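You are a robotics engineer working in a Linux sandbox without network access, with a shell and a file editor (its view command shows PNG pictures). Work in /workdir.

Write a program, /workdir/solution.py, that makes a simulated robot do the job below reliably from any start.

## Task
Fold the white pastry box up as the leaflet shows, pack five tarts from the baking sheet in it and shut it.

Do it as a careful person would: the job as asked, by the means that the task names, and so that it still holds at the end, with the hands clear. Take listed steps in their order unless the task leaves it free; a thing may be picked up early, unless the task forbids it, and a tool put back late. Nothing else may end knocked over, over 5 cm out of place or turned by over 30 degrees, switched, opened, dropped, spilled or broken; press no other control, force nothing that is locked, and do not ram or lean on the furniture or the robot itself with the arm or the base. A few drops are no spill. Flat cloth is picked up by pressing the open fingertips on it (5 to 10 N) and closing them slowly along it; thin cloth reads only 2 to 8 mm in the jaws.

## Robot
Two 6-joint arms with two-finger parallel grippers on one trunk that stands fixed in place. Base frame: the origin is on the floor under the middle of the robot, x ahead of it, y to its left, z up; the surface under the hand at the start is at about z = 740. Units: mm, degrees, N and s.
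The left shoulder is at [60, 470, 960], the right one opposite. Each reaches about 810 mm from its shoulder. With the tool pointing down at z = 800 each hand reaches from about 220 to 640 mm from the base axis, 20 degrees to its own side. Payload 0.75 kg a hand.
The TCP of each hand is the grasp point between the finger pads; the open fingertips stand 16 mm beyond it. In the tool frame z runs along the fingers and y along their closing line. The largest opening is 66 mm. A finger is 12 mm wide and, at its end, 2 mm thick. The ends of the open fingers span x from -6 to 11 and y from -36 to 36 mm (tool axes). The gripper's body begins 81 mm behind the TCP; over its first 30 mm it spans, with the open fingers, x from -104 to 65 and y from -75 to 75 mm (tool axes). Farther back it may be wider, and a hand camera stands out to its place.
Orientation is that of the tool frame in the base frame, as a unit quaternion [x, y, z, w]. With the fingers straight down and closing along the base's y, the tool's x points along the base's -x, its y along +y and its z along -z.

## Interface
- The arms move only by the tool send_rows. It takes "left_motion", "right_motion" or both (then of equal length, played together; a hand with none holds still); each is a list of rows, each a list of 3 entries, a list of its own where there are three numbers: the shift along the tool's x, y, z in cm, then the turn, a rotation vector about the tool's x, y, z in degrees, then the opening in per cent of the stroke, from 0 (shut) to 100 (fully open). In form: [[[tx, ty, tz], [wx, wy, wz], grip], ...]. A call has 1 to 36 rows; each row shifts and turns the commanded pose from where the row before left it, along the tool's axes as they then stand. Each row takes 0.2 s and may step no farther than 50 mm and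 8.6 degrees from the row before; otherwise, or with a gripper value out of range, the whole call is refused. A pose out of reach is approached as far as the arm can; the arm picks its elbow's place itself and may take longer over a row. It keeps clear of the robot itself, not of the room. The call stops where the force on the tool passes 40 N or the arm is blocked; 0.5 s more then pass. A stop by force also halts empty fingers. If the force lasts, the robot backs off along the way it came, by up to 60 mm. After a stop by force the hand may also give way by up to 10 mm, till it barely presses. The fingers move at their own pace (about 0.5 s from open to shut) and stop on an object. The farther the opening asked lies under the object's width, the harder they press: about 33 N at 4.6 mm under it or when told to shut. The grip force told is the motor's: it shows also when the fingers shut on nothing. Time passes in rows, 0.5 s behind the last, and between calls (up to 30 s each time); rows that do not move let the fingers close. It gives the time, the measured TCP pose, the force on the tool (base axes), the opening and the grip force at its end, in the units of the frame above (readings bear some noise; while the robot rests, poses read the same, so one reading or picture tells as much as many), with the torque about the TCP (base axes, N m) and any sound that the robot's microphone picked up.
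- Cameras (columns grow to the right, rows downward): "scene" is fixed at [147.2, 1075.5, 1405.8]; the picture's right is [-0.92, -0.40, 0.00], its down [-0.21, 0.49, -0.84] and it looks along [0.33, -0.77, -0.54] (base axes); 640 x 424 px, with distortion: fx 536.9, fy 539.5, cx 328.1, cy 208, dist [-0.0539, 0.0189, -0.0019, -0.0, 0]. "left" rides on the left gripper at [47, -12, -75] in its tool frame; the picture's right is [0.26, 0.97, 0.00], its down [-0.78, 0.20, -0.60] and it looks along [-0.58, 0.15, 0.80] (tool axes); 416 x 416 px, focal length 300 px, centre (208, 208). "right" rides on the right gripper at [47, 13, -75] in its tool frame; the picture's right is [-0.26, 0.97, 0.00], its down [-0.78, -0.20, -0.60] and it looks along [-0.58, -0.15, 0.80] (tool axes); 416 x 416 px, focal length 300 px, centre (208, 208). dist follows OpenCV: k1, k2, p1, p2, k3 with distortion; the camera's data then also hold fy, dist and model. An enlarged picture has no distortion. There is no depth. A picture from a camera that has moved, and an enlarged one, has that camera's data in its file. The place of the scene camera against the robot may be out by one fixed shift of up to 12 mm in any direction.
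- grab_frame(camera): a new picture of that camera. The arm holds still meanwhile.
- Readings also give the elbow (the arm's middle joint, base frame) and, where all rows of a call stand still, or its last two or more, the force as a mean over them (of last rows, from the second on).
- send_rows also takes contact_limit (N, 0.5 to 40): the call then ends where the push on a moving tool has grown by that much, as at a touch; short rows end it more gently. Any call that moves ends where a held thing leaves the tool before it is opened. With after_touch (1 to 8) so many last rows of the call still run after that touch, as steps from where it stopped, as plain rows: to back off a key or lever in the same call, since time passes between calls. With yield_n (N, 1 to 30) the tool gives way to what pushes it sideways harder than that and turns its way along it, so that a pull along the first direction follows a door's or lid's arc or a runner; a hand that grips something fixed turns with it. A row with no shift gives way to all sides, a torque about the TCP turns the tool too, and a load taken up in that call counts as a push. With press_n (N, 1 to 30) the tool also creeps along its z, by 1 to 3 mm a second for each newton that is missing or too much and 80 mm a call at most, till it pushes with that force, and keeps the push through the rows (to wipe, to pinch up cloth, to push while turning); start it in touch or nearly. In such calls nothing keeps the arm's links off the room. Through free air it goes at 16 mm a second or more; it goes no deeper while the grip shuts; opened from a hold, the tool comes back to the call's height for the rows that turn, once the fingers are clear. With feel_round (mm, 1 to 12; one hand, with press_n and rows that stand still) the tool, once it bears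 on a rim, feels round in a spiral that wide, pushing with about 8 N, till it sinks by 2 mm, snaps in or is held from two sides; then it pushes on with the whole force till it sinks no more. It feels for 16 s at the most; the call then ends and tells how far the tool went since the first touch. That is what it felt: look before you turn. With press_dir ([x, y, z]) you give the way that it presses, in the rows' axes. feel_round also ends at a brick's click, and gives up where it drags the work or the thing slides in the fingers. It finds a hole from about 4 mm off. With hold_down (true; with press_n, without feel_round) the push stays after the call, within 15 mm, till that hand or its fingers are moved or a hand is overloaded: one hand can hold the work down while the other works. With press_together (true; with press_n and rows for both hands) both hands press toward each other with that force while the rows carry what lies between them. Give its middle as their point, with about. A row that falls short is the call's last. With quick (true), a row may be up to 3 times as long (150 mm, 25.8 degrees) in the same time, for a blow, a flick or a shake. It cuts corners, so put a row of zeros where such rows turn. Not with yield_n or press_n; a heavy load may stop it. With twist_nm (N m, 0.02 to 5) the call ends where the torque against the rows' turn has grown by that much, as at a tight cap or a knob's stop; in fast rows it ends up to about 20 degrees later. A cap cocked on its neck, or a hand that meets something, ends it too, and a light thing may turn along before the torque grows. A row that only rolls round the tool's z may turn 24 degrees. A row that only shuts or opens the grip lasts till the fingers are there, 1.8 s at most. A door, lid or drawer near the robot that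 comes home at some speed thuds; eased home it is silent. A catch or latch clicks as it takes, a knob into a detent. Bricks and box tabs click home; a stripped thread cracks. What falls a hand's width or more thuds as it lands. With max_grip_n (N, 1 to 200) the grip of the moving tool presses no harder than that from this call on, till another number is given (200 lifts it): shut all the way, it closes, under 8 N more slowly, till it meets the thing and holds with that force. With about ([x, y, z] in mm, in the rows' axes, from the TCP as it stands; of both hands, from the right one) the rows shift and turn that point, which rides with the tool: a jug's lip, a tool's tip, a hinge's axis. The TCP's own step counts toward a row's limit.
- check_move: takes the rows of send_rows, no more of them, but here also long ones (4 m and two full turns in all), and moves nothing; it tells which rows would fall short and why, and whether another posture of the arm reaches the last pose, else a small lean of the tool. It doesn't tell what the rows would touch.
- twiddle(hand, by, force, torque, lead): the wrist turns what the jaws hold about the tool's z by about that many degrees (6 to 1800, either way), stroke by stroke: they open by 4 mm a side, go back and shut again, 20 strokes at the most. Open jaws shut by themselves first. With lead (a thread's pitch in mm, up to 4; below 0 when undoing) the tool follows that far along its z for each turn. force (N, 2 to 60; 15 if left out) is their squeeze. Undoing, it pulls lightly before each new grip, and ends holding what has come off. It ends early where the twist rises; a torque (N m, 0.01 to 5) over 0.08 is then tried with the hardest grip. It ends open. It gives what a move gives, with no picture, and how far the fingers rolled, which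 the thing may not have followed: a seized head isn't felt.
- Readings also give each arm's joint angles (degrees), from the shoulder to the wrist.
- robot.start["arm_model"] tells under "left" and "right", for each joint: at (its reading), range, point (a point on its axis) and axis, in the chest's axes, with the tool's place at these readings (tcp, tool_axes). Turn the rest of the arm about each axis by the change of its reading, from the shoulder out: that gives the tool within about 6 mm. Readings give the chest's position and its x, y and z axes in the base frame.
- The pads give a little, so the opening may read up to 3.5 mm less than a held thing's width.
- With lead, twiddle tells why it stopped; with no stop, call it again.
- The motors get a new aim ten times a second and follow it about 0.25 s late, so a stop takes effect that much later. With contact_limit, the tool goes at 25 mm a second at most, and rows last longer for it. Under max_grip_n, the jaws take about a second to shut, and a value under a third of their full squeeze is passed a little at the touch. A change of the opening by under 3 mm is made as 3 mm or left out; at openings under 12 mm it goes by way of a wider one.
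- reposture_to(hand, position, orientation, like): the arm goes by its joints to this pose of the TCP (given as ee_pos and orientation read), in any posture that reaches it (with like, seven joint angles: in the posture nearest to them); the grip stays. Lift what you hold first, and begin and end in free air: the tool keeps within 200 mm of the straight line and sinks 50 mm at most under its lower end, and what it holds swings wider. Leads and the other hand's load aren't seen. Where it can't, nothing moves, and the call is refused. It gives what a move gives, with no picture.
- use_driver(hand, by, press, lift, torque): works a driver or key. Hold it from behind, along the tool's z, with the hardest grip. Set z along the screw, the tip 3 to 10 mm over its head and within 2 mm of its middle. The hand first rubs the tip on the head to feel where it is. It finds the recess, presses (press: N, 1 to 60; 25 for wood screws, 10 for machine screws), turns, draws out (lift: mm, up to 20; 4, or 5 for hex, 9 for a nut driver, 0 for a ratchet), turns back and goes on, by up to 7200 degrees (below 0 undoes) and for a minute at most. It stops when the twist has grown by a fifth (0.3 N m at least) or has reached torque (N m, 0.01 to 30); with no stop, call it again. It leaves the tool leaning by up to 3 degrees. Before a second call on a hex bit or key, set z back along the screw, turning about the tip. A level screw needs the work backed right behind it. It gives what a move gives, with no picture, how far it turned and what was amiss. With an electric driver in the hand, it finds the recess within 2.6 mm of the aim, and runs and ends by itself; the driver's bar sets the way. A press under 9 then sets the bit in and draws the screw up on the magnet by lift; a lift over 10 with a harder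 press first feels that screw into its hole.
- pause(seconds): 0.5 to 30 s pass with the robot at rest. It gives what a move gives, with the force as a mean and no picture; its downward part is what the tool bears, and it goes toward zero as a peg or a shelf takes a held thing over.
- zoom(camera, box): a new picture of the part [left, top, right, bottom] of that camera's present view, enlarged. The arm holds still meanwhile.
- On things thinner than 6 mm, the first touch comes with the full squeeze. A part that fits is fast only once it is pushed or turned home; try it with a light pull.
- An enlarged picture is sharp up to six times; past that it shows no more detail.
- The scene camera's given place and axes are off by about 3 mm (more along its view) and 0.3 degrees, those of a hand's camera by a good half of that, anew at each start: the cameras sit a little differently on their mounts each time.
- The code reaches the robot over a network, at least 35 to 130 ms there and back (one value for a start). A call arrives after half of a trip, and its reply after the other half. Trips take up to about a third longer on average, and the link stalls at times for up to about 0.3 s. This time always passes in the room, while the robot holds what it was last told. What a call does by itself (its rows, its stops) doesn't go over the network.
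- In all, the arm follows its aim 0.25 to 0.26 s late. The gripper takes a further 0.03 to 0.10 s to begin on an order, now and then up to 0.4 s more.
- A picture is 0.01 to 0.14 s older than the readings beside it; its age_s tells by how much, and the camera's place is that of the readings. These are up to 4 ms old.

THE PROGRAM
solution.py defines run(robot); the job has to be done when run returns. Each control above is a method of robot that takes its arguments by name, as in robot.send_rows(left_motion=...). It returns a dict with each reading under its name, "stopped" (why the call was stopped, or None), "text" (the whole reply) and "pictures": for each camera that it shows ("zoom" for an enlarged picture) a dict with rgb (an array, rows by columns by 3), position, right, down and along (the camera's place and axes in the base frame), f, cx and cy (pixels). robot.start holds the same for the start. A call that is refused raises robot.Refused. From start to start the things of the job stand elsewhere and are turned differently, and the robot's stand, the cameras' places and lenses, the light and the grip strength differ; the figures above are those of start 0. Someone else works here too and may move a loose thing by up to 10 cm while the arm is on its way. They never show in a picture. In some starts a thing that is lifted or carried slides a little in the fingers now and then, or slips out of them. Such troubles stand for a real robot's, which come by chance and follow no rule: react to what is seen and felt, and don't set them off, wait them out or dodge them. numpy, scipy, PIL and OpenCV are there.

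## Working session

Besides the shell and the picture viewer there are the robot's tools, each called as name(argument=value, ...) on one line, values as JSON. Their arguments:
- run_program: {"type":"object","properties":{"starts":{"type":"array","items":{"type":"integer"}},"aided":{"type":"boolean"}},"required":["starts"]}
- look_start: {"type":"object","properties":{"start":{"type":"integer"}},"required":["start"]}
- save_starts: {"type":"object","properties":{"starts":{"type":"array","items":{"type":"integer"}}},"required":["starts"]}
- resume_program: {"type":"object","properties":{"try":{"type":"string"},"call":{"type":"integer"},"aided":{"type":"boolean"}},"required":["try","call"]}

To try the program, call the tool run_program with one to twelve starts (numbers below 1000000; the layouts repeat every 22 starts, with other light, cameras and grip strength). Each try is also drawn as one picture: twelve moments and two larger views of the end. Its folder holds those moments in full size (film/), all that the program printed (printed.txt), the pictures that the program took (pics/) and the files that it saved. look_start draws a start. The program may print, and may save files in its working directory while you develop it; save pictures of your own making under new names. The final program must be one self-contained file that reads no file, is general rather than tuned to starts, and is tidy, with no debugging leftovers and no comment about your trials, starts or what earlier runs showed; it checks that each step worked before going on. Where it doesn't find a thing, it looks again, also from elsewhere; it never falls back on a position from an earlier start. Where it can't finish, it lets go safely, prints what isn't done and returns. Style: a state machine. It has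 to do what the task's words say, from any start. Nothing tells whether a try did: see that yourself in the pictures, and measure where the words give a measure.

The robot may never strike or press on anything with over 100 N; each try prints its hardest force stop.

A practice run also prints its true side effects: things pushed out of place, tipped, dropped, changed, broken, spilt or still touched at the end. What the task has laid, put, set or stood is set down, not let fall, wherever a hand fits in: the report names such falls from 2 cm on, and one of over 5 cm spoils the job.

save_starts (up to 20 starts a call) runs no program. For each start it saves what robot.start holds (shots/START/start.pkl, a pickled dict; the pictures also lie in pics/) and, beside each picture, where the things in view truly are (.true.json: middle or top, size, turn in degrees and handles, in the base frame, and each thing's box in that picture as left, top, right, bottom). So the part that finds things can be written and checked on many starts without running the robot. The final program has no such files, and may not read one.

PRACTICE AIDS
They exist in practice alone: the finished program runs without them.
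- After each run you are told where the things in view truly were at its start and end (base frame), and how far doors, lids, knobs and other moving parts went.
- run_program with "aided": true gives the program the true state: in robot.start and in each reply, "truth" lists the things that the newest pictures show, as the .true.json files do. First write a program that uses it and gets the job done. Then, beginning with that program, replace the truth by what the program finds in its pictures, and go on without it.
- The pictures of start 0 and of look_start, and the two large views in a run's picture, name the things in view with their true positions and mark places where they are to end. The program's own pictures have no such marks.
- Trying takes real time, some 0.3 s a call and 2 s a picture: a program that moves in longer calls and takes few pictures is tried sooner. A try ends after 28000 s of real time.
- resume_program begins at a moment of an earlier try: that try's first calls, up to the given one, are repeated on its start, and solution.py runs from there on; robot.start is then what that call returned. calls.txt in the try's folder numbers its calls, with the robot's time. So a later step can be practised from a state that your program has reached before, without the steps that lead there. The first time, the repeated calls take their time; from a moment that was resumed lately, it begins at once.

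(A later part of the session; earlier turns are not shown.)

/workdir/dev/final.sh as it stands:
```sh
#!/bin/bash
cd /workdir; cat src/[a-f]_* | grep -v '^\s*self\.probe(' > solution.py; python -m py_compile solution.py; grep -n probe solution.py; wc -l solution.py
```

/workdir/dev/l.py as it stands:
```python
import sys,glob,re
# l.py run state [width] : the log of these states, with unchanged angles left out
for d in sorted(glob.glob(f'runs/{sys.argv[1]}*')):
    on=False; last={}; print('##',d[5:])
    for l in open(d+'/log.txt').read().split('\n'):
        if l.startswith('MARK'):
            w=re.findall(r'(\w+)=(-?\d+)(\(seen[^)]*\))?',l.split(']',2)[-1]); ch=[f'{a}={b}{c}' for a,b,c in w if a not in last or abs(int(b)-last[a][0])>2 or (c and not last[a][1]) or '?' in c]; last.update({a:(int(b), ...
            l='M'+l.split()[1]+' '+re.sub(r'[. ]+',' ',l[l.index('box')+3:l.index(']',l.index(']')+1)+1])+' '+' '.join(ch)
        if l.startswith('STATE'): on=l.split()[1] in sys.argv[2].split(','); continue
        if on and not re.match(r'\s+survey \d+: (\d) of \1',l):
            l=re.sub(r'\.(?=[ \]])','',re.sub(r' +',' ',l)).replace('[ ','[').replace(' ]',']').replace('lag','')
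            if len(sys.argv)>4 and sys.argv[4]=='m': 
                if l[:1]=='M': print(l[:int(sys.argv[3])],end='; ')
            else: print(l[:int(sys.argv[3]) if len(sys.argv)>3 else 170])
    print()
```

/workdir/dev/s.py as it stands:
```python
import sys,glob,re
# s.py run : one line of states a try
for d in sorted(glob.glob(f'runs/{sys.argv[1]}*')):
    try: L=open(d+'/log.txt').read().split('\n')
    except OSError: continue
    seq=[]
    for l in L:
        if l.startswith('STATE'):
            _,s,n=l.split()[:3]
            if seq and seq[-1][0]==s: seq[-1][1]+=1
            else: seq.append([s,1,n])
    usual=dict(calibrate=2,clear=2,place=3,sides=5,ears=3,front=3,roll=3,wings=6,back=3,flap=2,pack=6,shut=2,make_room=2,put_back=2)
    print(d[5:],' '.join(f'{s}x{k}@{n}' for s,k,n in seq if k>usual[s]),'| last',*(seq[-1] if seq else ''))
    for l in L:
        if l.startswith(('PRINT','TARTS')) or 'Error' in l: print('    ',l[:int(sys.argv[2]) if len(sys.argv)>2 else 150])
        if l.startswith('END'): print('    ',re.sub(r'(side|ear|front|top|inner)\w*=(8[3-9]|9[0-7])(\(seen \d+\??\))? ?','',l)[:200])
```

```bash
cd /workdir; python dev/s.py 075; python dev/l.py 075_start16 back,wings,flap 190; python dev/l.py 075 back,wings,flap 150 m
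```

```text
075_start1 wingsx8@341 flapx3@486 | last flap 3 486
     PRINT While folding the lid's wings: a move was stopped: stopped in row 7 (right hand): the force on the tool passed its limit at 40 N (the readings a
075_start16 flapx3@447 | last flap 3 447
075_start5 clearx3@25 earsx6@171 flapx3@558 | last flap 3 558
     PRINT While turning in the ears: a move was stopped: stopped in row 25 (right hand): the arm was blocked; the commanded pose is now the measured one
075_start8 wingsx8@341 flapx3@478 | last flap 3 478
     PRINT While pushing the tabs home: a move was stopped: stopped in row 10 (left hand): the force on the tool passed its limit at 45 N (the readings are
## 075_start16
 52 gripped [441,8,1] r:[-1.7 1.9 -0.4] F[-1 0 5] g2
 53 carried [372,-101,90] r:[-0.9 -0.6 -0.8] F[13 12 -6] g2
M326 [370 -101 91][372,-101,90] 
 55 tipped [372,-102,91,tilt7] l:[0.1 -0.9 -0.6] F[-3 2 3] g66 r:[-0.4 0.2 -0.6] F[7 7 -6] g8
 56 scooped [372,-103,90] lid=4 l:[-0.7 -1.9 -0.4] F[-6 4 4] g66 r:[1.2 -0.1 -0.7] F[-3 -4 13] g8
 57 raised [373,-102,90,tilt1] back=91 lid=18 l:[-1.1 -0.5 -3.6] F[-10 13 -1] g66 r:[0.6 0.6 -0.6] F[-4 -6 9] g8
M353 [371 -102 90][373,-102,90] back=44 lid=6
 59 gripped [372,-102,90] back=44 lid=6 r:[-0.5 -0.4 1.5] F[-5 -4 4] g2
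 60 carried [298,9,0,tilt43] r:[0.1 -0.8 -0.2] F[11 10 -4] g2
M373 [275 10 0][295,9,0,tilt41] back=41
 62 poked [300,10,-1,tilt44] back=41 wingL=28 l:[-0.6 0.4 -2.4] F[14 -11 -4] g66 r:[-0.9 3.7 0.1] F[3 3 18] g0
M393 [277 11 -1][297,10,-1,tilt40] wingL=28
 64 over [299,10,-1,tilt43] lid=3 wingL=91 l:[-0.2 -0.8 0.2] F[4 -2 -6] g66 r:[0.3 1.7 0.1] F[3 4 20] g0
M412 [277 11 -1][297,10,-1,tilt40] wingL=91
 66 poked [299,9,1,tilt42] wingR=24 l:[2 -2.4 3.5] F[-0 -0 18] g0 r:[-2.1 0.5 -3.2] F[13 12 -4] g66
M429 [278 10 0][297,9,0,tilt39] wingR=24
 68 over [296,11,1,tilt41] wingR=90 l:[5.3 -1.8 3.6] F[3 -2 20] g0 r:[0.7 0.3 -2.5] F[5 2 -6] g66
M447 [276 13 0][294,11,0,tilt38] wingR=90
 70 gripped [294,11,0,tilt38] r:[-1.3 1.2 -1.5] F[8 9 -0] g2
 71 carried [372,-100,89] r:[-0.7 0.4 -1.9] F[-4 -5 6] g2
M467 [370 -100 89][372,-100,89] 
 73 pinched [371,-101,89] r:[0.7 0.2 -0.4] F[1 0 14] g8
M487 [369 -100 90][371,-99,90] lid=6(seen 10) flap=45(seen 36)
M487 [369 -100 90][371,-99,90] 
HALT


## 075_start1
M315 [369 -98 90][367,-94,90] ; M341 [373 -97 89][371,-93,90] back=44 lid=8; M362 [274 11 -0][290,14,0,tilt41] back=41; M384 [276 11 -1][292,14,-1,tilt40] lid=4 wingL=30; M404 [277 10 -0][291,14,0,tilt40] wingL=91; M416 [277 10 -0][291,14,0,tilt40] wingR=0(seen 26?); M445 [276 12 0][289,15,1,tilt38] ; M463 [277 11 1][290,15,1,tilt38] wingR=30; M486 [277 13 0][290,16,1,tilt37] wingR=92; M507 [372 -99 89][370,-95,90] ; M529 [373 -96 89][371,-92,89] back=43 lid=8 flap=45(seen 39); M529 [373 -96 89][371,-92,89] ; 
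## 075_start16
M326 [370 -101 91][372,-101,90] ; M353 [371 -102 90][373,-102,90] back=44 lid=6; M373 [275 10 0][295,9,0,tilt41] back=41; M393 [277 11 -1][297,10,-1,tilt40] wingL=28; M412 [277 11 -1][297,10,-1,tilt40] wingL=91; M429 [278 10 0][297,9,0,tilt39] wingR=24; M447 [276 13 0][294,11,0,tilt38] wingR=90; M467 [370 -100 89][372,-100,89] ; M487 [369 -100 90][371,-99,90] lid=6(seen 10) flap=45(seen 36); M487 [369 -100 90][371,-99,90] ; 
## 075_start5
M427 [370 -97 90][374,-93,90] ; M453 [370 -98 90][375,-94,90] earBR=90(seen 85) back=44 lid=7; M473 [275 9 0][299,11,1,tilt43] earBR=86; M494 [276 10 -1][298,12,-1,tilt41] wingL=24; M515 [276 9 -1][297,11,0,tilt40] wingL=91; M537 [278 8 1][298,10,1,tilt39] wingR=28; M558 [277 8 1][297,10,1,tilt38] wingR=91; M578 [370 -100 90][374,-97,90] ; M601 [369 -102 90][374,-98,91] back=38(seen 42) flap=45(seen 39); M601 [369 -102 90][374,-98,91] ; 
## 075_start8
M316 [369 -98 90][368,-96,90] ; M341 [371 -98 90][371,-96,90] back=43 lid=6; M360 [274 8 -0][272,11,0] ; M378 [277 9 -0][293,11,0,tilt41] ; M398 [279 11 -1][294,13,-1,tilt40] lid=3 wingL=32; M418 [278 10 -1][293,13,-1,tilt40] wingL=92; M440 [280 9 -0][294,11,0,tilt39] wingR=11; M458 [282 7 1][296,10,1,tilt38] wingR=36; M478 [282 7 0][296,10,1,tilt38] wingR=91; M499 [368 -98 90][367,-95,90] ; M519 [369 -96 90][368,-93,90] back=38(seen 43) flap=44(seen 39); M519 [369 -96 90][368,-93,90] ; 
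```

```bash
cd /workdir; python dev/l.py 075_start8 wings,flap 170; python dev/l.py 075_start1/ wings 220 ; sed -n '/STATE wings/,/STATE flap/p' runs/075_start1/log.txt | grep -v "^STATE" | cut -c1-260 | sed 's/side[LR]=[0-9]* //g; s/ear..=[0-9]* //g' | sed -n 14,50p; tail -3 runs/075_start{5,8,16}/log.txt | grep MARK | cut -c1-330
```

```text
## 075_start8
 54 gripped [367,-96,90] earBL=86 back=43 lid=6 r:[-0.4 -1.5 2] F[-5 -5 4] g2
 55 carried [293,11,0,tilt44] r:[0.4 -0.3 0] F[9 11 -5] g2
 survey 56: 0 of 3 fit
M360 [274 8 -0][272,11,0] 
 58 gripped [271,11,0] r:[0 0 1] F[0 2 5] g2
 59 carried [293,11,0,tilt41] r:[-0.7 0.3 0.6] F[-8 -8 1] g2
M378 [277 9 -0][293,11,0,tilt41] 
 61 poked [298,13,-1,tilt44] lid=3 wingL=32 l:[-1.7 1.2 -3.7] F[12 -11 -5] g66 r:[-2.3 3.1 0.4] F[2 1 19] g0
M398 [279 11 -1][294,13,-1,tilt40] lid=3 wingL=32
 63 over [296,13,-1,tilt43] back=40 wingL=92 l:[0.2 -0.1 0.1] F[0 -1 -7] g66 r:[-0.7 2.2 0.4] F[6 7 17] g0
M418 [278 10 -1][293,13,-1,tilt40] wingL=92
 65 poked [297,11,0,tilt42] wingR=11 l:[0.1 -1.9 -0.3] F[-2 3 23] g0 r:[-2.7 0.1 -4.6] F[13 11 -4] g66
M440 [280 9 -0][294,11,0,tilt39] wingR=11
 67 poked [298,10,1,tilt42] wingR=36 l:[-1.6 -2.4 -0.4] F[2 -1 21] g0 r:[-1.4 -1.3 -2.5] F[13 11 -4] g66
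M458 [282 7 1][296,10,1,tilt38] wingR=36
 69 over [298,10,1,tilt41] wingR=91 l:[0.2 -1.2 -0.1] F[-2 2 22] g0 r:[1.2 1.9 0.5] F[-0 1 -6] g66
M478 [282 7 0][296,10,1,tilt38] wingR=91
 71 gripped [296,10,0,tilt38] r:[0 -0.8 -1.3] F[5 5 0] g2
 72 carried [367,-95,90] r:[-0.3 -1.5 -1.4] F[6 4 10] g2
M499 [368 -98 90][367,-95,90] 
 74 pinched [367,-93,90] r:[-1 -0.3 0.5] F[-0 -1 12] g8
M519 [369 -96 90][368,-93,90] back=38(seen 43) flap=44(seen 39)
M519 [369 -96 90][368,-93,90] 
HALT


## 075_start1/calls.txt
   survey 62: 0 of 3 fit
   survey 63: 3 of 3 fit
  64 gripped [272,20,1] back=38 r:lag[ 1.1 -1.3  0.6] F[2. 3. 6.] g2
  65 carried [288,15,1,tilt37] r:lag[ 0.3 -0.8 -0.3] F[7. 9. 7.] g2
   survey 66: 3 of 3 fit
MARK 445 call 445 t=703 box[276.  12.   0.][289,15,1,tilt38] front=89 top=89 inner=90 back=38 lid=5 wingL=90
  67 poked [293,15,2,tilt42] wingR=30 l:lag[ 0.1 -3.   0.6] F[-0. -0. 19.] g0 r:lag[-1.3  0.3 -2.4] F[13. 12. -4.] g66
   survey 68: 3 of 3 fit
MARK 463 call 463 t=734 box[277.  11.   1.][290,15,1,tilt38] front=89 top=89 inner=90 back=38 lid=4 wingL=90 wingR=30
  69 over [293,16,1,tilt42] wingR=92 l:lag[ 2.3 -2.4  0.7] F[ 9. -9. 18.] g0 r:lag[0.8 0.6 0.1] F[ 0.  1. -6.] g66
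   survey 70: 3 of 3 fit
MARK 486 call 486 t=771 box[277.  13.   0.][290,16,1,tilt37] front=89 top=89 inner=90 back=37 lid=4 wingL=90 wingR=92Traceback (most recent call last):
  File "/workdir/dev/l.py", line 5, in <module>
    for l in open(d+'/log.txt').read().split('\n'):
             ~~~~^^^^^^^^^^^^^^
NotADirectoryError: [Errno 20] Not a directory: 'runs/075_start1/calls.txt/log.txt'
tail: option used in invalid context -- 3
```

```bash
cd /workdir; sed -n '/STATE wings/,/STATE flap/p' runs/075_start1/log.txt | grep -v "^STATE" | sed 's/side[LR]=[0-9]* //g; s/ear..=[0-9]* //g; s/front=[0-9]* top=[0-9]* inner=[0-9]*//' | cut -c1-330 | sed -n 1,16p; for s in 1 5 8 16; do grep MARK runs/075_start$s/log.txt | tail -n 1 | sed 's/side[LR]=[0-9]* //g; s/ear..=[0-9]* //g; s/front=[0-9]* top=[0-9]* inner=[0-9]*//'; done; sed -n 402,420p runs/075_start1/calls.txt | cut -c1-200; ls runs/075_start1/*.jpg | sed -n 50,70p | xargs -n1 basename | tr '\n' ' '
```

```text
  55 gripped [371,-93,90] back=44 lid=8 r:lag[-0.6  0.6 -1.2] F[4. 3. 5.] g2
  56 carried [292,14,0,tilt43] r:lag[-0.1 -0.2 -1.2] F[ 9. 12. -3.] g2
   survey 57: 2 of 3 fit
MARK 362 call 362 t=577 box[274.  11.  -0.][290,14,0,tilt41] (seen 94) back=41 lid=7
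  58 poked [295,15,-1,tilt46] back=41 lid=4 wingL=30 l:lag[-1.7  1.2 -1. ] F[ 12. -10.  -4.] g66 r:lag[-1.6  2.6 -0.1] F[ 2.  2. 15.] g0
   survey 59: 3 of 3 fit
MARK 384 call 384 t=612 box[276.  11.  -1.][292,14,-1,tilt40]  back=40 lid=4 wingL=30
  60 over [294,14,-1,tilt44] wingL=91 l:lag[-1.7 -0.2 -0.8] F[ 6. -4. -8.] g66 r:lag[-0.5  0.6 -0.1] F[ 8.  6. 21.] g0
   survey 61: 3 of 3 fit
MARK 404 call 404 t=648 box[277.  10.  -0.][291,14,0,tilt40]  back=40 lid=4 wingL=91
   >> 416 ['stopped in row 7 (right hand): the force on the tool passed its limit at 40 N (the readings are from after the stop); the commanded pose is now the measured one']
PRINT While folding the lid's wings: a move was stopped: stopped in row 7 (right hand): the force on the tool passed its limit at 40 N (the readings are from after the stop); the commanded pose is now the measured one
MARK 416 call 416 t=666 box[277.  10.  -0.][291,14,0,tilt40]  back=40 lid=4 wingL=91 wingR=0(seen 26?)
   survey 62: 0 of 3 fit
   survey 63: 3 of 3 fit
  64 gripped [272,20,1] back=38 r:lag[ 1.1 -1.3  0.6] F[2. 3. 6.] g2
MARK 529 call 529 t=830 box[373. -96.  89.][371,-92,89]  back=43 lid=8 flap=45(seen 39) wingL=90 wingR=92
MARK 601 call 601 t=926 box[ 369. -102.   90.][374,-98,91] (seen 93) back=38(seen 42) lid=6 flap=45(seen 39) wingL=91 wingR=91
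MARK 519 call 519 t=876 box[369. -96.  90.][368,-93,90]  back=38(seen 43) lid=6 flap=44(seen 39) wingL=92 wingR=91
MARK 487 call 487 t=785 box[ 369. -100.   90.][371,-99,90]  back=38 lid=6(seen 10) flap=45(seen 36) wingL=91 wingR=90
402 647.8 s grab_frame
403 647.8 s grab_frame
404 647.9 s zoom
405 651.8 s send_rows
406 653.6 s send_rows
407 654.8 s send_rows
408 655.5 s send_rows
409 657.7 s send_rows
410 659.6 s send_rows
411 660.8 s send_rows
412 661.5 s send_rows
413 662.3 s send_rows
414 663.0 s send_rows
415 664.6 s send_rows
416 666.5 s send_rows
417 667.6 s send_rows
418 670.4 s send_rows
419 672.0 s send_rows
420 675.6 s send_rows
snap034.jpg snap035.jpg snap037.jpg snap038.jpg snap040.jpg snap041.jpg snap042.jpg snap044.jpg snap045.jpg snap047.jpg snap048.jpg snap049.jpg snap051.jpg snap052.jpg snap053.jpg snap055.jpg snap056.jpg snap058.jpg snap060.jpg snap064.jpg snap065.jpg 
```

```bash
cd /workdir; python - <<'E'
import cv2,numpy as np
a=[cv2.resize(cv2.imread(f'runs/075_start8/snap{n:03d}.jpg'),(480,318)) for n in (55,59,61,69)]
cv2.imwrite('dev/v.png',np.vstack([np.hstack(a[:2]),np.hstack(a[2:])]))
E
cp -r src src_075
```

```text
(no output)
```

View /workdir/dev/v.png

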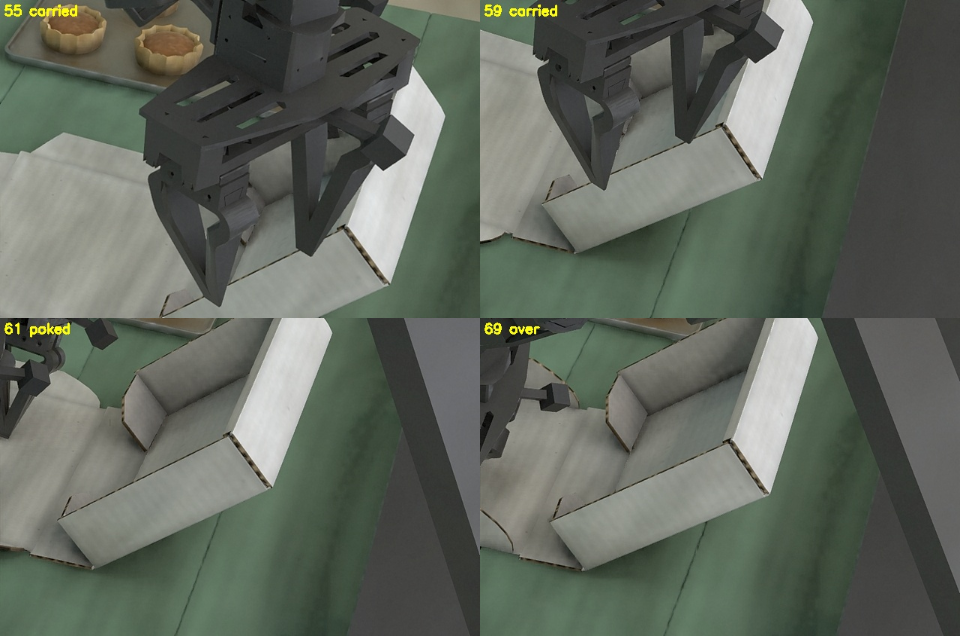

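```bash
cd /workdir; dev/final.sh; awk 'length>120' solution.py | wc -l; python -m pyflakes solution.py 2>&1 | head; cp solution.py dev/solution_076.py
```

```text
1796 solution.py
0
python3.13: No module named pyflakes
```

run_program(starts=[66,70,74,75,76,78,81,82,83,84,85,87])

```text
start 66: the program ran to its end; ended at 1145 s after 659 calls; force stops 1, the hardest at 40 N; side effects: none; picture: runs/076_start66/film.png
truly, at the start (base frame, mm): white pastry box middle [317.0, 130.0, 741.0], turned -100.0 degrees; tart middle [375.0, -88.0, 753.0], turned -27.0 degrees; white pastry box inside top [319.0, 130.0, 743.0], turned -100.0 degrees; tart middle [314.0, -153.0, 753.0], turned -67.0 degrees; tart middle [299.0, -65.0, 753.0], turned -107.0 degrees; tart middle [452.0, -111.0, 753.0], turned 53.0 degrees; tart middle [390.0, -176.0, 753.0], turned 13.0 degrees; white pastry box back wall middle [413.0, 113.0, 741.0], turned to -0.0 degrees (shut 90.0, open 0.0); baking sheet middle [364.0, -127.0, 744.0], turned -107.0 degrees; white pastry box front wall middle [222.0, 147.0, 741.0], turned to -0.0 degrees (shut 90.0, open 0.0); white pastry box right side middle [296.0, 10.0, 741.0], turned to 0.0 degrees (shut 90.0, open 0.0); white pastry box left side middle [339.0, 250.0, 741.0], turned to 0.0 degrees (shut 90.0, open 0.0); white pastry box wall top middle [197.0, 151.0, 741.0], turned to -0.0 degrees (shut 90.0, open 0.0); white pastry box right back ear middle [391.0, -6.0, 741.0], turned to 0.0 degrees (shut 90.0, open 0.0); white pastry box left back ear middle [433.0, 233.0, 741.0], turned to 0.0 degrees (shut 90.0, open 0.0); white pastry box inner wall middle [172.0, 156.0, 741.0], turned to -0.0 degrees (shut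 90.0, open 0.0)
truly, at the end (base frame, mm): white pastry box middle [368.0, 89.0, 741.0], turned 1.0 degrees; white pastry box back wall middle [366.0, 165.0, 764.0], turned to 86.9 degrees (shut 90.0, open 0.0); white pastry box lid middle [368.0, 97.0, 790.0], turned to 90.3 degrees (shut 90.0, open 0.0); white pastry box left lid wing middle [273.0, 91.0, 773.0], turned to 90.0 degrees (shut 90.0, open 0.0); baking sheet middle [364.0, -130.0, 744.0], turned -108.0 degrees; white pastry box left side middle [269.0, 87.0, 764.0], turned to 89.8 degrees (shut 90.0, open 0.0); white pastry box right lid wing middle [462.0, 95.0, 773.0], turned to 89.7 degrees (shut 90.0, open 0.0); white pastry box wall top middle [369.0, 18.0, 787.0], turned to 89.3 degrees (shut 90.0, open 0.0); white pastry box right side middle [467.0, 92.0, 764.0], turned to 89.2 degrees (shut 90.0, open 0.0); white pastry box lid flap middle [369.0, 27.0, 775.0], turned to 88.5 degrees (shut 90.0, open 0.0); white pastry box inner wall middle [369.0, 22.0, 765.0], turned to 89.8 degrees (shut 90.0, open 0.0); white pastry box front wall middle [369.0, 15.0, 764.0], turned to 89.3 degrees (shut 90.0, open 0.0)
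truly, parts that move: white pastry box back wall turns from 90 (shut) to 0 (open) degrees: -0 at the start, -0.7 to 90.6 on the way, 86.9 at the end; white pastry box front wall turns from 90 (shut) to 0 (open) degrees: -0 at the start, -0 to 90.6 on the way, 89.3 at the end; white pastry box right side turns from 90 (shut) to 0 (open) degrees: 0 at the start, 0 to 152.9 on the way, 89.2 at the end; white pastry box left side turns from 90 (shut) to 0 (open) degrees: 0 at the start, -0.1 to 154.1 on the way, 89.8 at the end; white pastry box wall top turns from 90 (shut) to 0 (open) degrees: -0 at the start, -0 to 98.4 on the way, 89.3 at the end; white pastry box right back ear turns from 90 (shut) to 0 (open) degrees: 0 at the start, -52.4 to 153.8 on the way, 89.3 at the end; white pastry box left back ear turns from 90 (shut) to 0 (open) degrees: 0 at the start, -56.5 to 153.3 on the way, 89.3 at the end; white pastry box inner wall turns from 90 (shut) to 0 (open) degrees: -0 at the start, -0.1 to 108.9 on the way, 89.8 at the end
While putting the baking sheet back: a move was stopped: stopped in row 12 (right hand): the held thing left the tool; the commanded pose is now the measured one
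While putting the baking sheet back: a move was stopped: stopped in row 2 (right hand): the force on the tool passed its limit at 40 N (the readings are from after the stop); the commanded pose is now the measured one

start 70: the program ran to its end; ended at 1068 s after 593 calls; force stops 0; side effects: none; picture: runs/076_start70/film.png
truly, at the start (base frame, mm): white pastry box middle [365.0, 339.0, 741.0], turned -87.0 degrees; tart middle [331.0, -10.0, 753.0], turned -164.0 degrees; white pastry box inside top [367.0, 340.0, 743.0], turned -87.0 degrees; tart middle [424.0, -140.0, 753.0], turned 36.0 degrees; tart middle [466.0, -61.0, 753.0], turned 76.0 degrees; tart middle [378.0, -75.0, 753.0], turned 116.0 degrees; tart middle [419.0, 4.0, 753.0], turned 156.0 degrees; baking sheet middle [410.0, -52.0, 744.0], turned 36.0 degrees; white pastry box back wall middle [462.0, 344.0, 741.0], turned to -0.0 degrees (shut 90.0, open 0.0); white pastry box right side middle [370.0, 218.0, 741.0], turned to 0.0 degrees (shut 90.0, open 0.0); white pastry box right back ear middle [466.0, 222.0, 741.0], turned to 0.0 degrees (shut 90.0, open 0.0); white pastry box front wall middle [268.0, 335.0, 741.0], turned to -0.0 degrees (shut 90.0, open 0.0); white pastry box left side middle [360.0, 461.0, 741.0], turned to 0.0 degrees (shut 90.0, open 0.0); white pastry box wall top middle [242.0, 334.0, 741.0], turned to -0.0 degrees (shut 90.0, open 0.0); white pastry box left back ear middle [456.0, 465.0, 741.0], turned to 0.0 degrees (shut 90.0, open 0.0); white pastry box lid middle [553.0, 348.0, 741.0], turned to 0.0 degrees (shut 90.0, open 0.0)
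truly, at the end (base frame, mm): white pastry box middle [380.0, 197.0, 741.0], turned -2.0 degrees; white pastry box lid middle [380.0, 205.0, 787.0], turned to 92.6 degrees (shut 90.0, open 0.0); white pastry box left lid wing middle [285.0, 204.0, 770.0], turned to 90.1 degrees (shut 90.0, open 0.0); white pastry box left side middle [281.0, 200.0, 764.0], turned to 91.5 degrees (shut 90.0, open 0.0); white pastry box back wall middle [382.0, 273.0, 764.0], turned to 87.2 degrees (shut 90.0, open 0.0); white pastry box wall top middle [378.0, 126.0, 787.0], turned to 88.9 degrees (shut 90.0, open 0.0); white pastry box lid flap middle [378.0, 135.0, 769.0], turned to 86.8 degrees (shut 90.0, open 0.0); white pastry box inner wall middle [378.0, 130.0, 765.0], turned to 90.1 degrees (shut 90.0, open 0.0); white pastry box front wall middle [378.0, 123.0, 764.0], turned to 89.4 degrees (shut 90.0, open 0.0); white pastry box right lid wing middle [474.0, 199.0, 770.0], turned to 90.6 degrees (shut 90.0, open 0.0); white pastry box right side middle [479.0, 195.0, 764.0], turned to 90.6 degrees (shut 90.0, open 0.0); baking sheet middle [418.0, -52.0, 744.0], turned 35.0 degrees
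truly, parts that move: white pastry box back wall turns from 90 (shut) to 0 (open) degrees: -0 at the start, -0.7 to 90.6 on the way, 87.2 at the end; white pastry box right side turns from 90 (shut) to 0 (open) degrees: 0 at the start, -0.1 to 158.4 on the way, 90.6 at the end; white pastry box right back ear turns from 90 (shut) to 0 (open) degrees: 0 at the start, -70.5 to 151.2 on the way, 89.4 at the end; white pastry box front wall turns from 90 (shut) to 0 (open) degrees: -0 at the start, -0 to 90.6 on the way, 89.4 at the end; white pastry box left side turns from 90 (shut) to 0 (open) degrees: 0 at the start, -0.1 to 159.4 on the way, 91.5 at the end; white pastry box wall top turns from 90 (shut) to 0 (open) degrees: -0 at the start, -0 to 98.8 on the way, 88.9 at the end; white pastry box left back ear turns from 90 (shut) to 0 (open) degrees: 0 at the start, -73.5 to 151.7 on the way, 89.4 at the end; white pastry box lid turns from 90 (shut) to 0 (open) degrees: 0 at the start, -0.1 to 92.6 on the way, 92.6 at the end

start 74: the program ran to its end; ended at 1157 s after 640 calls; force stops 0; side effects: none; picture: runs/076_start74/film.png
truly, at the start (base frame, mm): white pastry box middle [300.0, 224.0, 741.0], turned -100.0 degrees; tart middle [382.0, -93.0, 753.0], turned -103.0 degrees; white pastry box inside top [302.0, 224.0, 743.0], turned -100.0 degrees; tart middle [519.0, -140.0, 753.0], turned 17.0 degrees; tart middle [470.0, -77.0, 753.0], turned -63.0 degrees; tart middle [422.0, -13.0, 753.0], turned -143.0 degrees; tart middle [431.0, -157.0, 753.0], turned -23.0 degrees; baking sheet middle [439.0, -101.0, 744.0], turned -143.0 degrees; white pastry box back wall middle [396.0, 207.0, 741.0], turned to -0.0 degrees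 (shut 90.0, open 0.0); white pastry box left back ear middle [417.0, 326.0, 741.0], turned to 0.0 degrees (shut 90.0, open 0.0); white pastry box left side middle [322.0, 344.0, 741.0], turned to 0.0 degrees (shut 90.0, open 0.0); white pastry box right back ear middle [373.0, 87.0, 741.0], turned to 0.0 degrees (shut 90.0, open 0.0); white pastry box right side middle [278.0, 104.0, 741.0], turned to 0.0 degrees (shut 90.0, open 0.0); white pastry box lid middle [486.0, 190.0, 741.0], turned to -0.0 degrees (shut 90.0, open 0.0); white pastry box front wall middle [205.0, 242.0, 741.0], turned to -0.0 degrees (shut 90.0, open 0.0); white pastry box wall top middle [180.0, 246.0, 741.0], turned to -0.0 degrees (shut 90.0, open 0.0)
truly, at the end (base frame, mm): white pastry box middle [371.0, 155.0, 741.0], turned -1.0 degrees; white pastry box left back ear middle [299.0, 227.0, 764.0], turned to 89.4 degrees (shut 90.0, open 0.0); white pastry box back wall middle [373.0, 231.0, 764.0], turned to 87.1 degrees (shut 90.0, open 0.0); white pastry box lid middle [372.0, 163.0, 787.0], turned to 92.4 degrees (shut 90.0, open 0.0); white pastry box left lid wing middle [277.0, 161.0, 770.0], turned to 90.5 degrees (shut 90.0, open 0.0); white pastry box left side middle [273.0, 157.0, 764.0], turned to 90.2 degrees (shut 90.0, open 0.0); white pastry box wall top middle [370.0, 84.0, 787.0], turned to 87.8 degrees (shut 90.0, open 0.0); white pastry box lid flap middle [371.0, 93.0, 769.0], turned to 87.0 degrees (shut 90.0, open 0.0); white pastry box right lid wing middle [466.0, 158.0, 770.0], turned to 90.8 degrees (shut 90.0, open 0.0); white pastry box inner wall middle [370.0, 88.0, 765.0], turned to 91.3 degrees (shut 90.0, open 0.0); white pastry box front wall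 middle [370.0, 81.0, 764.0], turned to 89.3 degrees (shut 90.0, open 0.0); white pastry box right side middle [471.0, 154.0, 764.0], turned to 89.9 degrees (shut 90.0, open 0.0); baking sheet middle [437.0, -98.0, 744.0], turned -143.0 degrees
truly, parts that move: white pastry box back wall turns from 90 (shut) to 0 (open) degrees: -0 at the start, -1.2 to 90.6 on the way, 87.1 at the end; white pastry box left back ear turns from 90 (shut) to 0 (open) degrees: 0 at the start, -67.9 to 150.5 on the way, 89.4 at the end; white pastry box left side turns from 90 (shut) to 0 (open) degrees: 0 at the start, -0.1 to 157.6 on the way, 90.2 at the end; white pastry box right back ear turns from 90 (shut) to 0 (open) degrees: 0 at the start, -68.2 to 146.2 on the way, 89.4 at the end; white pastry box right side turns from 90 (shut) to 0 (open) degrees: 0 at the start, -0.1 to 157.7 on the way, 89.9 at the end; white pastry box lid turns from 90 (shut) to 0 (open) degrees: -0 at the start, -0 to 92.4 on the way, 92.4 at the end; white pastry box front wall turns from 90 (shut) to 0 (open) degrees: -0 at the start, -0.9 to 90.6 on the way, 89.3 at the end; white pastry box wall top turns from 90 (shut) to 0 (open) degrees: -0 at the start, -0 to 98.5 on the way, 87.8 at the end
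While rolling the inner wall into its slots: a move was stopped: stopped in row 2 (left hand): the held thing left the tool; the commanded pose is now the measured one

start 75: the program ran to its end; ended at 1141 s after 635 calls; force stops 0; side effects: none; picture: runs/076_start75/film.png
truly, at the start (base frame, mm): white pastry box middle [252.0, 225.0, 741.0], turned -88.0 degrees; tart middle [415.0, -145.0, 753.0], turned 14.0 degrees; white pastry box inside top [253.0, 225.0, 743.0], turned -88.0 degrees; tart middle [338.0, -123.0, 753.0], turned -66.0 degrees; tart middle [321.0, -35.0, 753.0], turned -106.0 degrees; tart middle [475.0, -80.0, 753.0], turned 54.0 degrees; tart middle [398.0, -58.0, 753.0], turned -26.0 degrees; white pastry box right back ear middle [351.0, 106.0, 741.0], turned to 0.0 degrees (shut 90.0, open 0.0); white pastry box right side middle [255.0, 103.0, 741.0], turned to 0.0 degrees (shut 90.0, open 0.0); white pastry box back wall middle [348.0, 228.0, 741.0], turned to -0.0 degrees (shut 90.0, open 0.0); baking sheet middle [387.0, -96.0, 744.0], turned -106.0 degrees; white pastry box right lid wing middle [446.0, 119.0, 741.0], turned to 0.0 degrees (shut 90.0, open 0.0); white pastry box lid middle [440.0, 230.0, 741.0], turned to -0.0 degrees (shut 90.0, open 0.0); white pastry box right front ear middle [156.0, 100.0, 741.0], turned to -0.0 degrees (shut 90.0, open 0.0); white pastry box front wall middle [155.0, 222.0, 741.0], turned to -0.0 degrees (shut 90.0, open 0.0); white pastry box left back ear middle [344.0, 349.0, 741.0], turned to 0.0 degrees (shut 90.0, open 0.0)
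truly, at the end (base frame, mm): white pastry box middle [368.0, 121.0, 741.0], turned 0.0 degrees; white pastry box left back ear middle [294.0, 192.0, 764.0], turned to 89.4 degrees (shut 90.0, open 0.0); white pastry box back wall middle [367.0, 197.0, 764.0], turned to 87.0 degrees (shut 90.0, open 0.0); white pastry box lid middle [368.0, 129.0, 789.0], turned to 91.0 degrees (shut 90.0, open 0.0); white pastry box left lid wing middle [273.0, 125.0, 772.0], turned to 90.1 degrees (shut 90.0, open 0.0); white pastry box left side middle [269.0, 121.0, 764.0], turned to 90.1 degrees (shut 90.0, open 0.0); white pastry box wall top middle [368.0, 50.0, 787.0], turned to 88.0 degrees (shut 90.0, open 0.0); white pastry box right lid wing middle [462.0, 126.0, 772.0], turned to 89.3 degrees (shut 90.0, open 0.0); white pastry box lid flap middle [368.0, 59.0, 773.0], turned to 88.1 degrees (shut 90.0, open 0.0); baking sheet middle [386.0, -96.0, 744.0], turned -107.0 degrees; white pastry box left front ear middle [298.0, 50.0, 764.0], turned to 89.6 degrees (shut 90.0, open 0.0); white pastry box right side middle [467.0, 122.0, 764.0], turned to 89.8 degrees (shut 90.0, open 0.0); white pastry box inner wall middle [368.0, 54.0, 765.0], turned to 91.1 degrees (shut 90.0, open 0.0); white pastry box front wall middle [368.0, 47.0, 764.0], turned to 89.3 degrees (shut 90.0, open 0.0); leaflet middle [605.0, 562.0, 873.0], turned -108.0 degrees
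truly, parts that move: white pastry box right back ear turns from 90 (shut) to 0 (open) degrees: 0 at the start, -56.4 to 153 on the way, 89.4 at the end; white pastry box right side turns from 90 (shut) to 0 (open) degrees: 0 at the start, -0.1 to 154.1 on the way, 89.8 at the end; white pastry box back wall turns from 90 (shut) to 0 (open) degrees: -0 at the start, -0.7 to 90.6 on the way, 87 at the end; white pastry box right lid wing turns from 90 (shut) to 0 (open) degrees: 0 at the start, 0 to 90.7 on the way, 89.3 at the end; white pastry box lid turns from 90 (shut) to 0 (open) degrees: -0 at the start, -0.1 to 91 on the way, 91 at the end; white pastry box right front ear turns from 90 (shut) to 0 (open) degrees: -0 at the start, -56.4 to 150.9 on the way, 89.6 at the end; white pastry box front wall turns from 90 (shut) to 0 (open) degrees: -0 at the start, -0 to 90.6 on the way, 89.3 at the end; white pastry box left back ear turns from 90 (shut) to 0 (open) degrees: 0 at the start, -64.3 to 152.5 on the way, 89.4 at the end
While pushing the tabs home: a move was stopped: stopped in row 4 (left hand): the held thing left the tool; the commanded pose is now the measured one

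start 76: the program ran to its end; ended at 1018 s after 576 calls; force stops 0; side effects: none; picture: runs/076_start76/film.png
truly, at the start (base frame, mm): white pastry box middle [315.0, 187.0, 741.0], turned -81.0 degrees; tart middle [552.0, -124.0, 753.0], turned 157.0 degrees; white pastry box inside top [317.0, 187.0, 743.0], turned -81.0 degrees; tart middle [629.0, -142.0, 753.0], turned 77.0 degrees; tart middle [474.0, -106.0, 753.0], turned -123.0 degrees; tart middle [531.0, -37.0, 753.0], turned -163.0 degrees; tart middle [609.0, -55.0, 753.0], turned 117.0 degrees; white pastry box front wall middle [219.0, 173.0, 741.0], turned to -0.0 degrees (shut 90.0, open 0.0); white pastry box right side middle [333.0, 67.0, 741.0], turned to 0.0 degrees (shut 90.0, open 0.0); white pastry box back wall middle [411.0, 201.0, 741.0], turned to -0.0 degrees (shut 90.0, open 0.0); white pastry box wall top middle [194.0, 169.0, 741.0], turned to -0.0 degrees (shut 90.0, open 0.0); white pastry box right front ear middle [235.0, 52.0, 741.0], turned to -0.0 degrees (shut 90.0, open 0.0); white pastry box left side middle [297.0, 307.0, 741.0], turned to 0.0 degrees (shut 90.0, open 0.0); white pastry box right back ear middle [428.0, 81.0, 741.0], turned to 0.0 degrees (shut 90.0, open 0.0); white pastry box left front ear middle [199.0, 293.0, 741.0], turned to -0.0 degrees (shut 90.0, open 0.0); white pastry box left back ear middle [392.0, 321.0, 741.0], turned to 0.0 degrees (shut 90.0, open 0.0)
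truly, at the end (base frame, mm): white pastry box middle [375.0, 132.0, 741.0], turned -2.0 degrees; white pastry box left back ear middle [304.0, 206.0, 764.0], turned to 89.4 degrees (shut 90.0, open 0.0); white pastry box back wall middle [378.0, 207.0, 764.0], turned to 87.0 degrees (shut 90.0, open 0.0); white pastry box left lid wing middle [281.0, 140.0, 772.0], turned to 90.4 degrees (shut 90.0, open 0.0); white pastry box lid middle [375.0, 139.0, 789.0], turned to 90.8 degrees (shut 90.0, open 0.0); white pastry box left side middle [276.0, 136.0, 764.0], turned to 89.9 degrees (shut 90.0, open 0.0); white pastry box wall top middle [372.0, 61.0, 787.0], turned to 89.0 degrees (shut 90.0, open 0.0); white pastry box lid flap middle [372.0, 69.0, 774.0], turned to 88.3 degrees (shut 90.0, open 0.0); white pastry box right lid wing middle [469.0, 132.0, 772.0], turned to 90.5 degrees (shut 90.0, open 0.0); white pastry box inner wall middle [372.0, 65.0, 765.0], turned to 90.1 degrees (shut 90.0, open 0.0); white pastry box front wall middle [372.0, 58.0, 764.0], turned to 89.3 degrees (shut 90.0, open 0.0); white pastry box right side middle [474.0, 128.0, 764.0], turned to 89.8 degrees (shut 90.0, open 0.0); baking sheet middle [564.0, -88.0, 744.0], turned 75.0 degrees
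truly, parts that move: white pastry box front wall turns from 90 (shut) to 0 (open) degrees: -0 at the start, -0 to 90.6 on the way, 89.3 at the end; white pastry box right side turns from 90 (shut) to 0 (open) degrees: 0 at the start, -0.1 to 154.8 on the way, 89.8 at the end; white pastry box back wall turns from 90 (shut) to 0 (open) degrees: -0 at the start, -0.7 to 90.6 on the way, 87 at the end; white pastry box wall top turns from 90 (shut) to 0 (open) degrees: -0 at the start, -0 to 98.5 on the way, 89 at the end; white pastry box right front ear turns from 90 (shut) to 0 (open) degrees: -0 at the start, -58.8 to 149.5 on the way, 89.6 at the end; white pastry box left side turns from 90 (shut) to 0 (open) degrees: 0 at the start, -0.1 to 157 on the way, 89.9 at the end; white pastry box right back ear turns from 90 (shut) to 0 (open) degrees: 0 at the start, -58.7 to 150.4 on the way, 89.3 at the end; white pastry box left front ear turns from 90 (shut) to 0 (open) degrees: -0 at the start, -65.9 to 152.7 on the way, 89.6 at the end

start 78: the program ran to its end; ended at 1076 s after 594 calls; force stops 0; side effects: none; picture: runs/076_start78/film.png
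truly, at the start (base frame, mm): white pastry box middle [340.0, 175.0, 741.0], turned -84.0 degrees; tart middle [380.0, -123.0, 753.0], turned -108.0 degrees; white pastry box inside top [342.0, 176.0, 743.0], turned -84.0 degrees; tart middle [440.0, -69.0, 753.0], turned 172.0 degrees; tart middle [464.0, -156.0, 753.0], turned -148.0 degrees; tart middle [523.0, -102.0, 753.0], turned 132.0 degrees; tart middle [404.0, -209.0, 753.0], turned -68.0 degrees; white pastry box back wall middle [437.0, 185.0, 741.0], turned to -0.0 degrees (shut 90.0, open 0.0); white pastry box right back ear middle [448.0, 64.0, 741.0], turned to 0.0 degrees (shut 90.0, open 0.0); white pastry box right side middle [352.0, 54.0, 741.0], turned to 0.0 degrees (shut 90.0, open 0.0); white pastry box lid middle [528.0, 194.0, 741.0], turned to -0.0 degrees (shut 90.0, open 0.0); white pastry box right lid wing middle [541.0, 83.0, 741.0], turned to 0.0 degrees (shut 90.0, open 0.0); white pastry box front wall middle [244.0, 166.0, 741.0], turned to -0.0 degrees (shut 90.0, open 0.0); white pastry box right front ear middle [253.0, 45.0, 741.0], turned to -0.0 degrees (shut 90.0, open 0.0); white pastry box left back ear middle [424.0, 306.0, 741.0], turned to 0.0 degrees (shut 90.0, open 0.0); white pastry box left side middle [329.0, 296.0, 741.0], turned to 0.0 degrees (shut 90.0, open 0.0)
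truly, at the end (base frame, mm): white pastry box middle [382.0, 121.0, 741.0], turned -2.0 degrees; white pastry box back wall middle [384.0, 197.0, 764.0], turned to 86.9 degrees (shut 90.0, open 0.0); white pastry box lid middle [382.0, 129.0, 790.0], turned to 90.4 degrees (shut 90.0, open 0.0); white pastry box left lid wing middle [288.0, 128.0, 773.0], turned to 90.7 degrees (shut 90.0, open 0.0); white pastry box left side middle [283.0, 124.0, 764.0], turned to 89.9 degrees (shut 90.0, open 0.0); white pastry box wall top middle [380.0, 50.0, 787.0], turned to 89.5 degrees (shut 90.0, open 0.0); white pastry box lid flap middle [380.0, 59.0, 775.0], turned to 88.5 degrees (shut 90.0, open 0.0); white pastry box left front ear middle [310.0, 53.0, 764.0], turned to 89.6 degrees (shut 90.0, open 0.0); white pastry box right lid wing middle [477.0, 122.0, 773.0], turned to 89.6 degrees (shut 90.0, open 0.0); baking sheet middle [439.0, -128.0, 744.0], turned 131.0 degrees; white pastry box inner wall middle [380.0, 54.0, 764.0], turned to 89.6 degrees (shut 90.0, open 0.0); white pastry box right side middle [481.0, 119.0, 764.0], turned to 90.2 degrees (shut 90.0, open 0.0); white pastry box front wall middle [380.0, 47.0, 764.0], turned to 89.3 degrees (shut 90.0, open 0.0)
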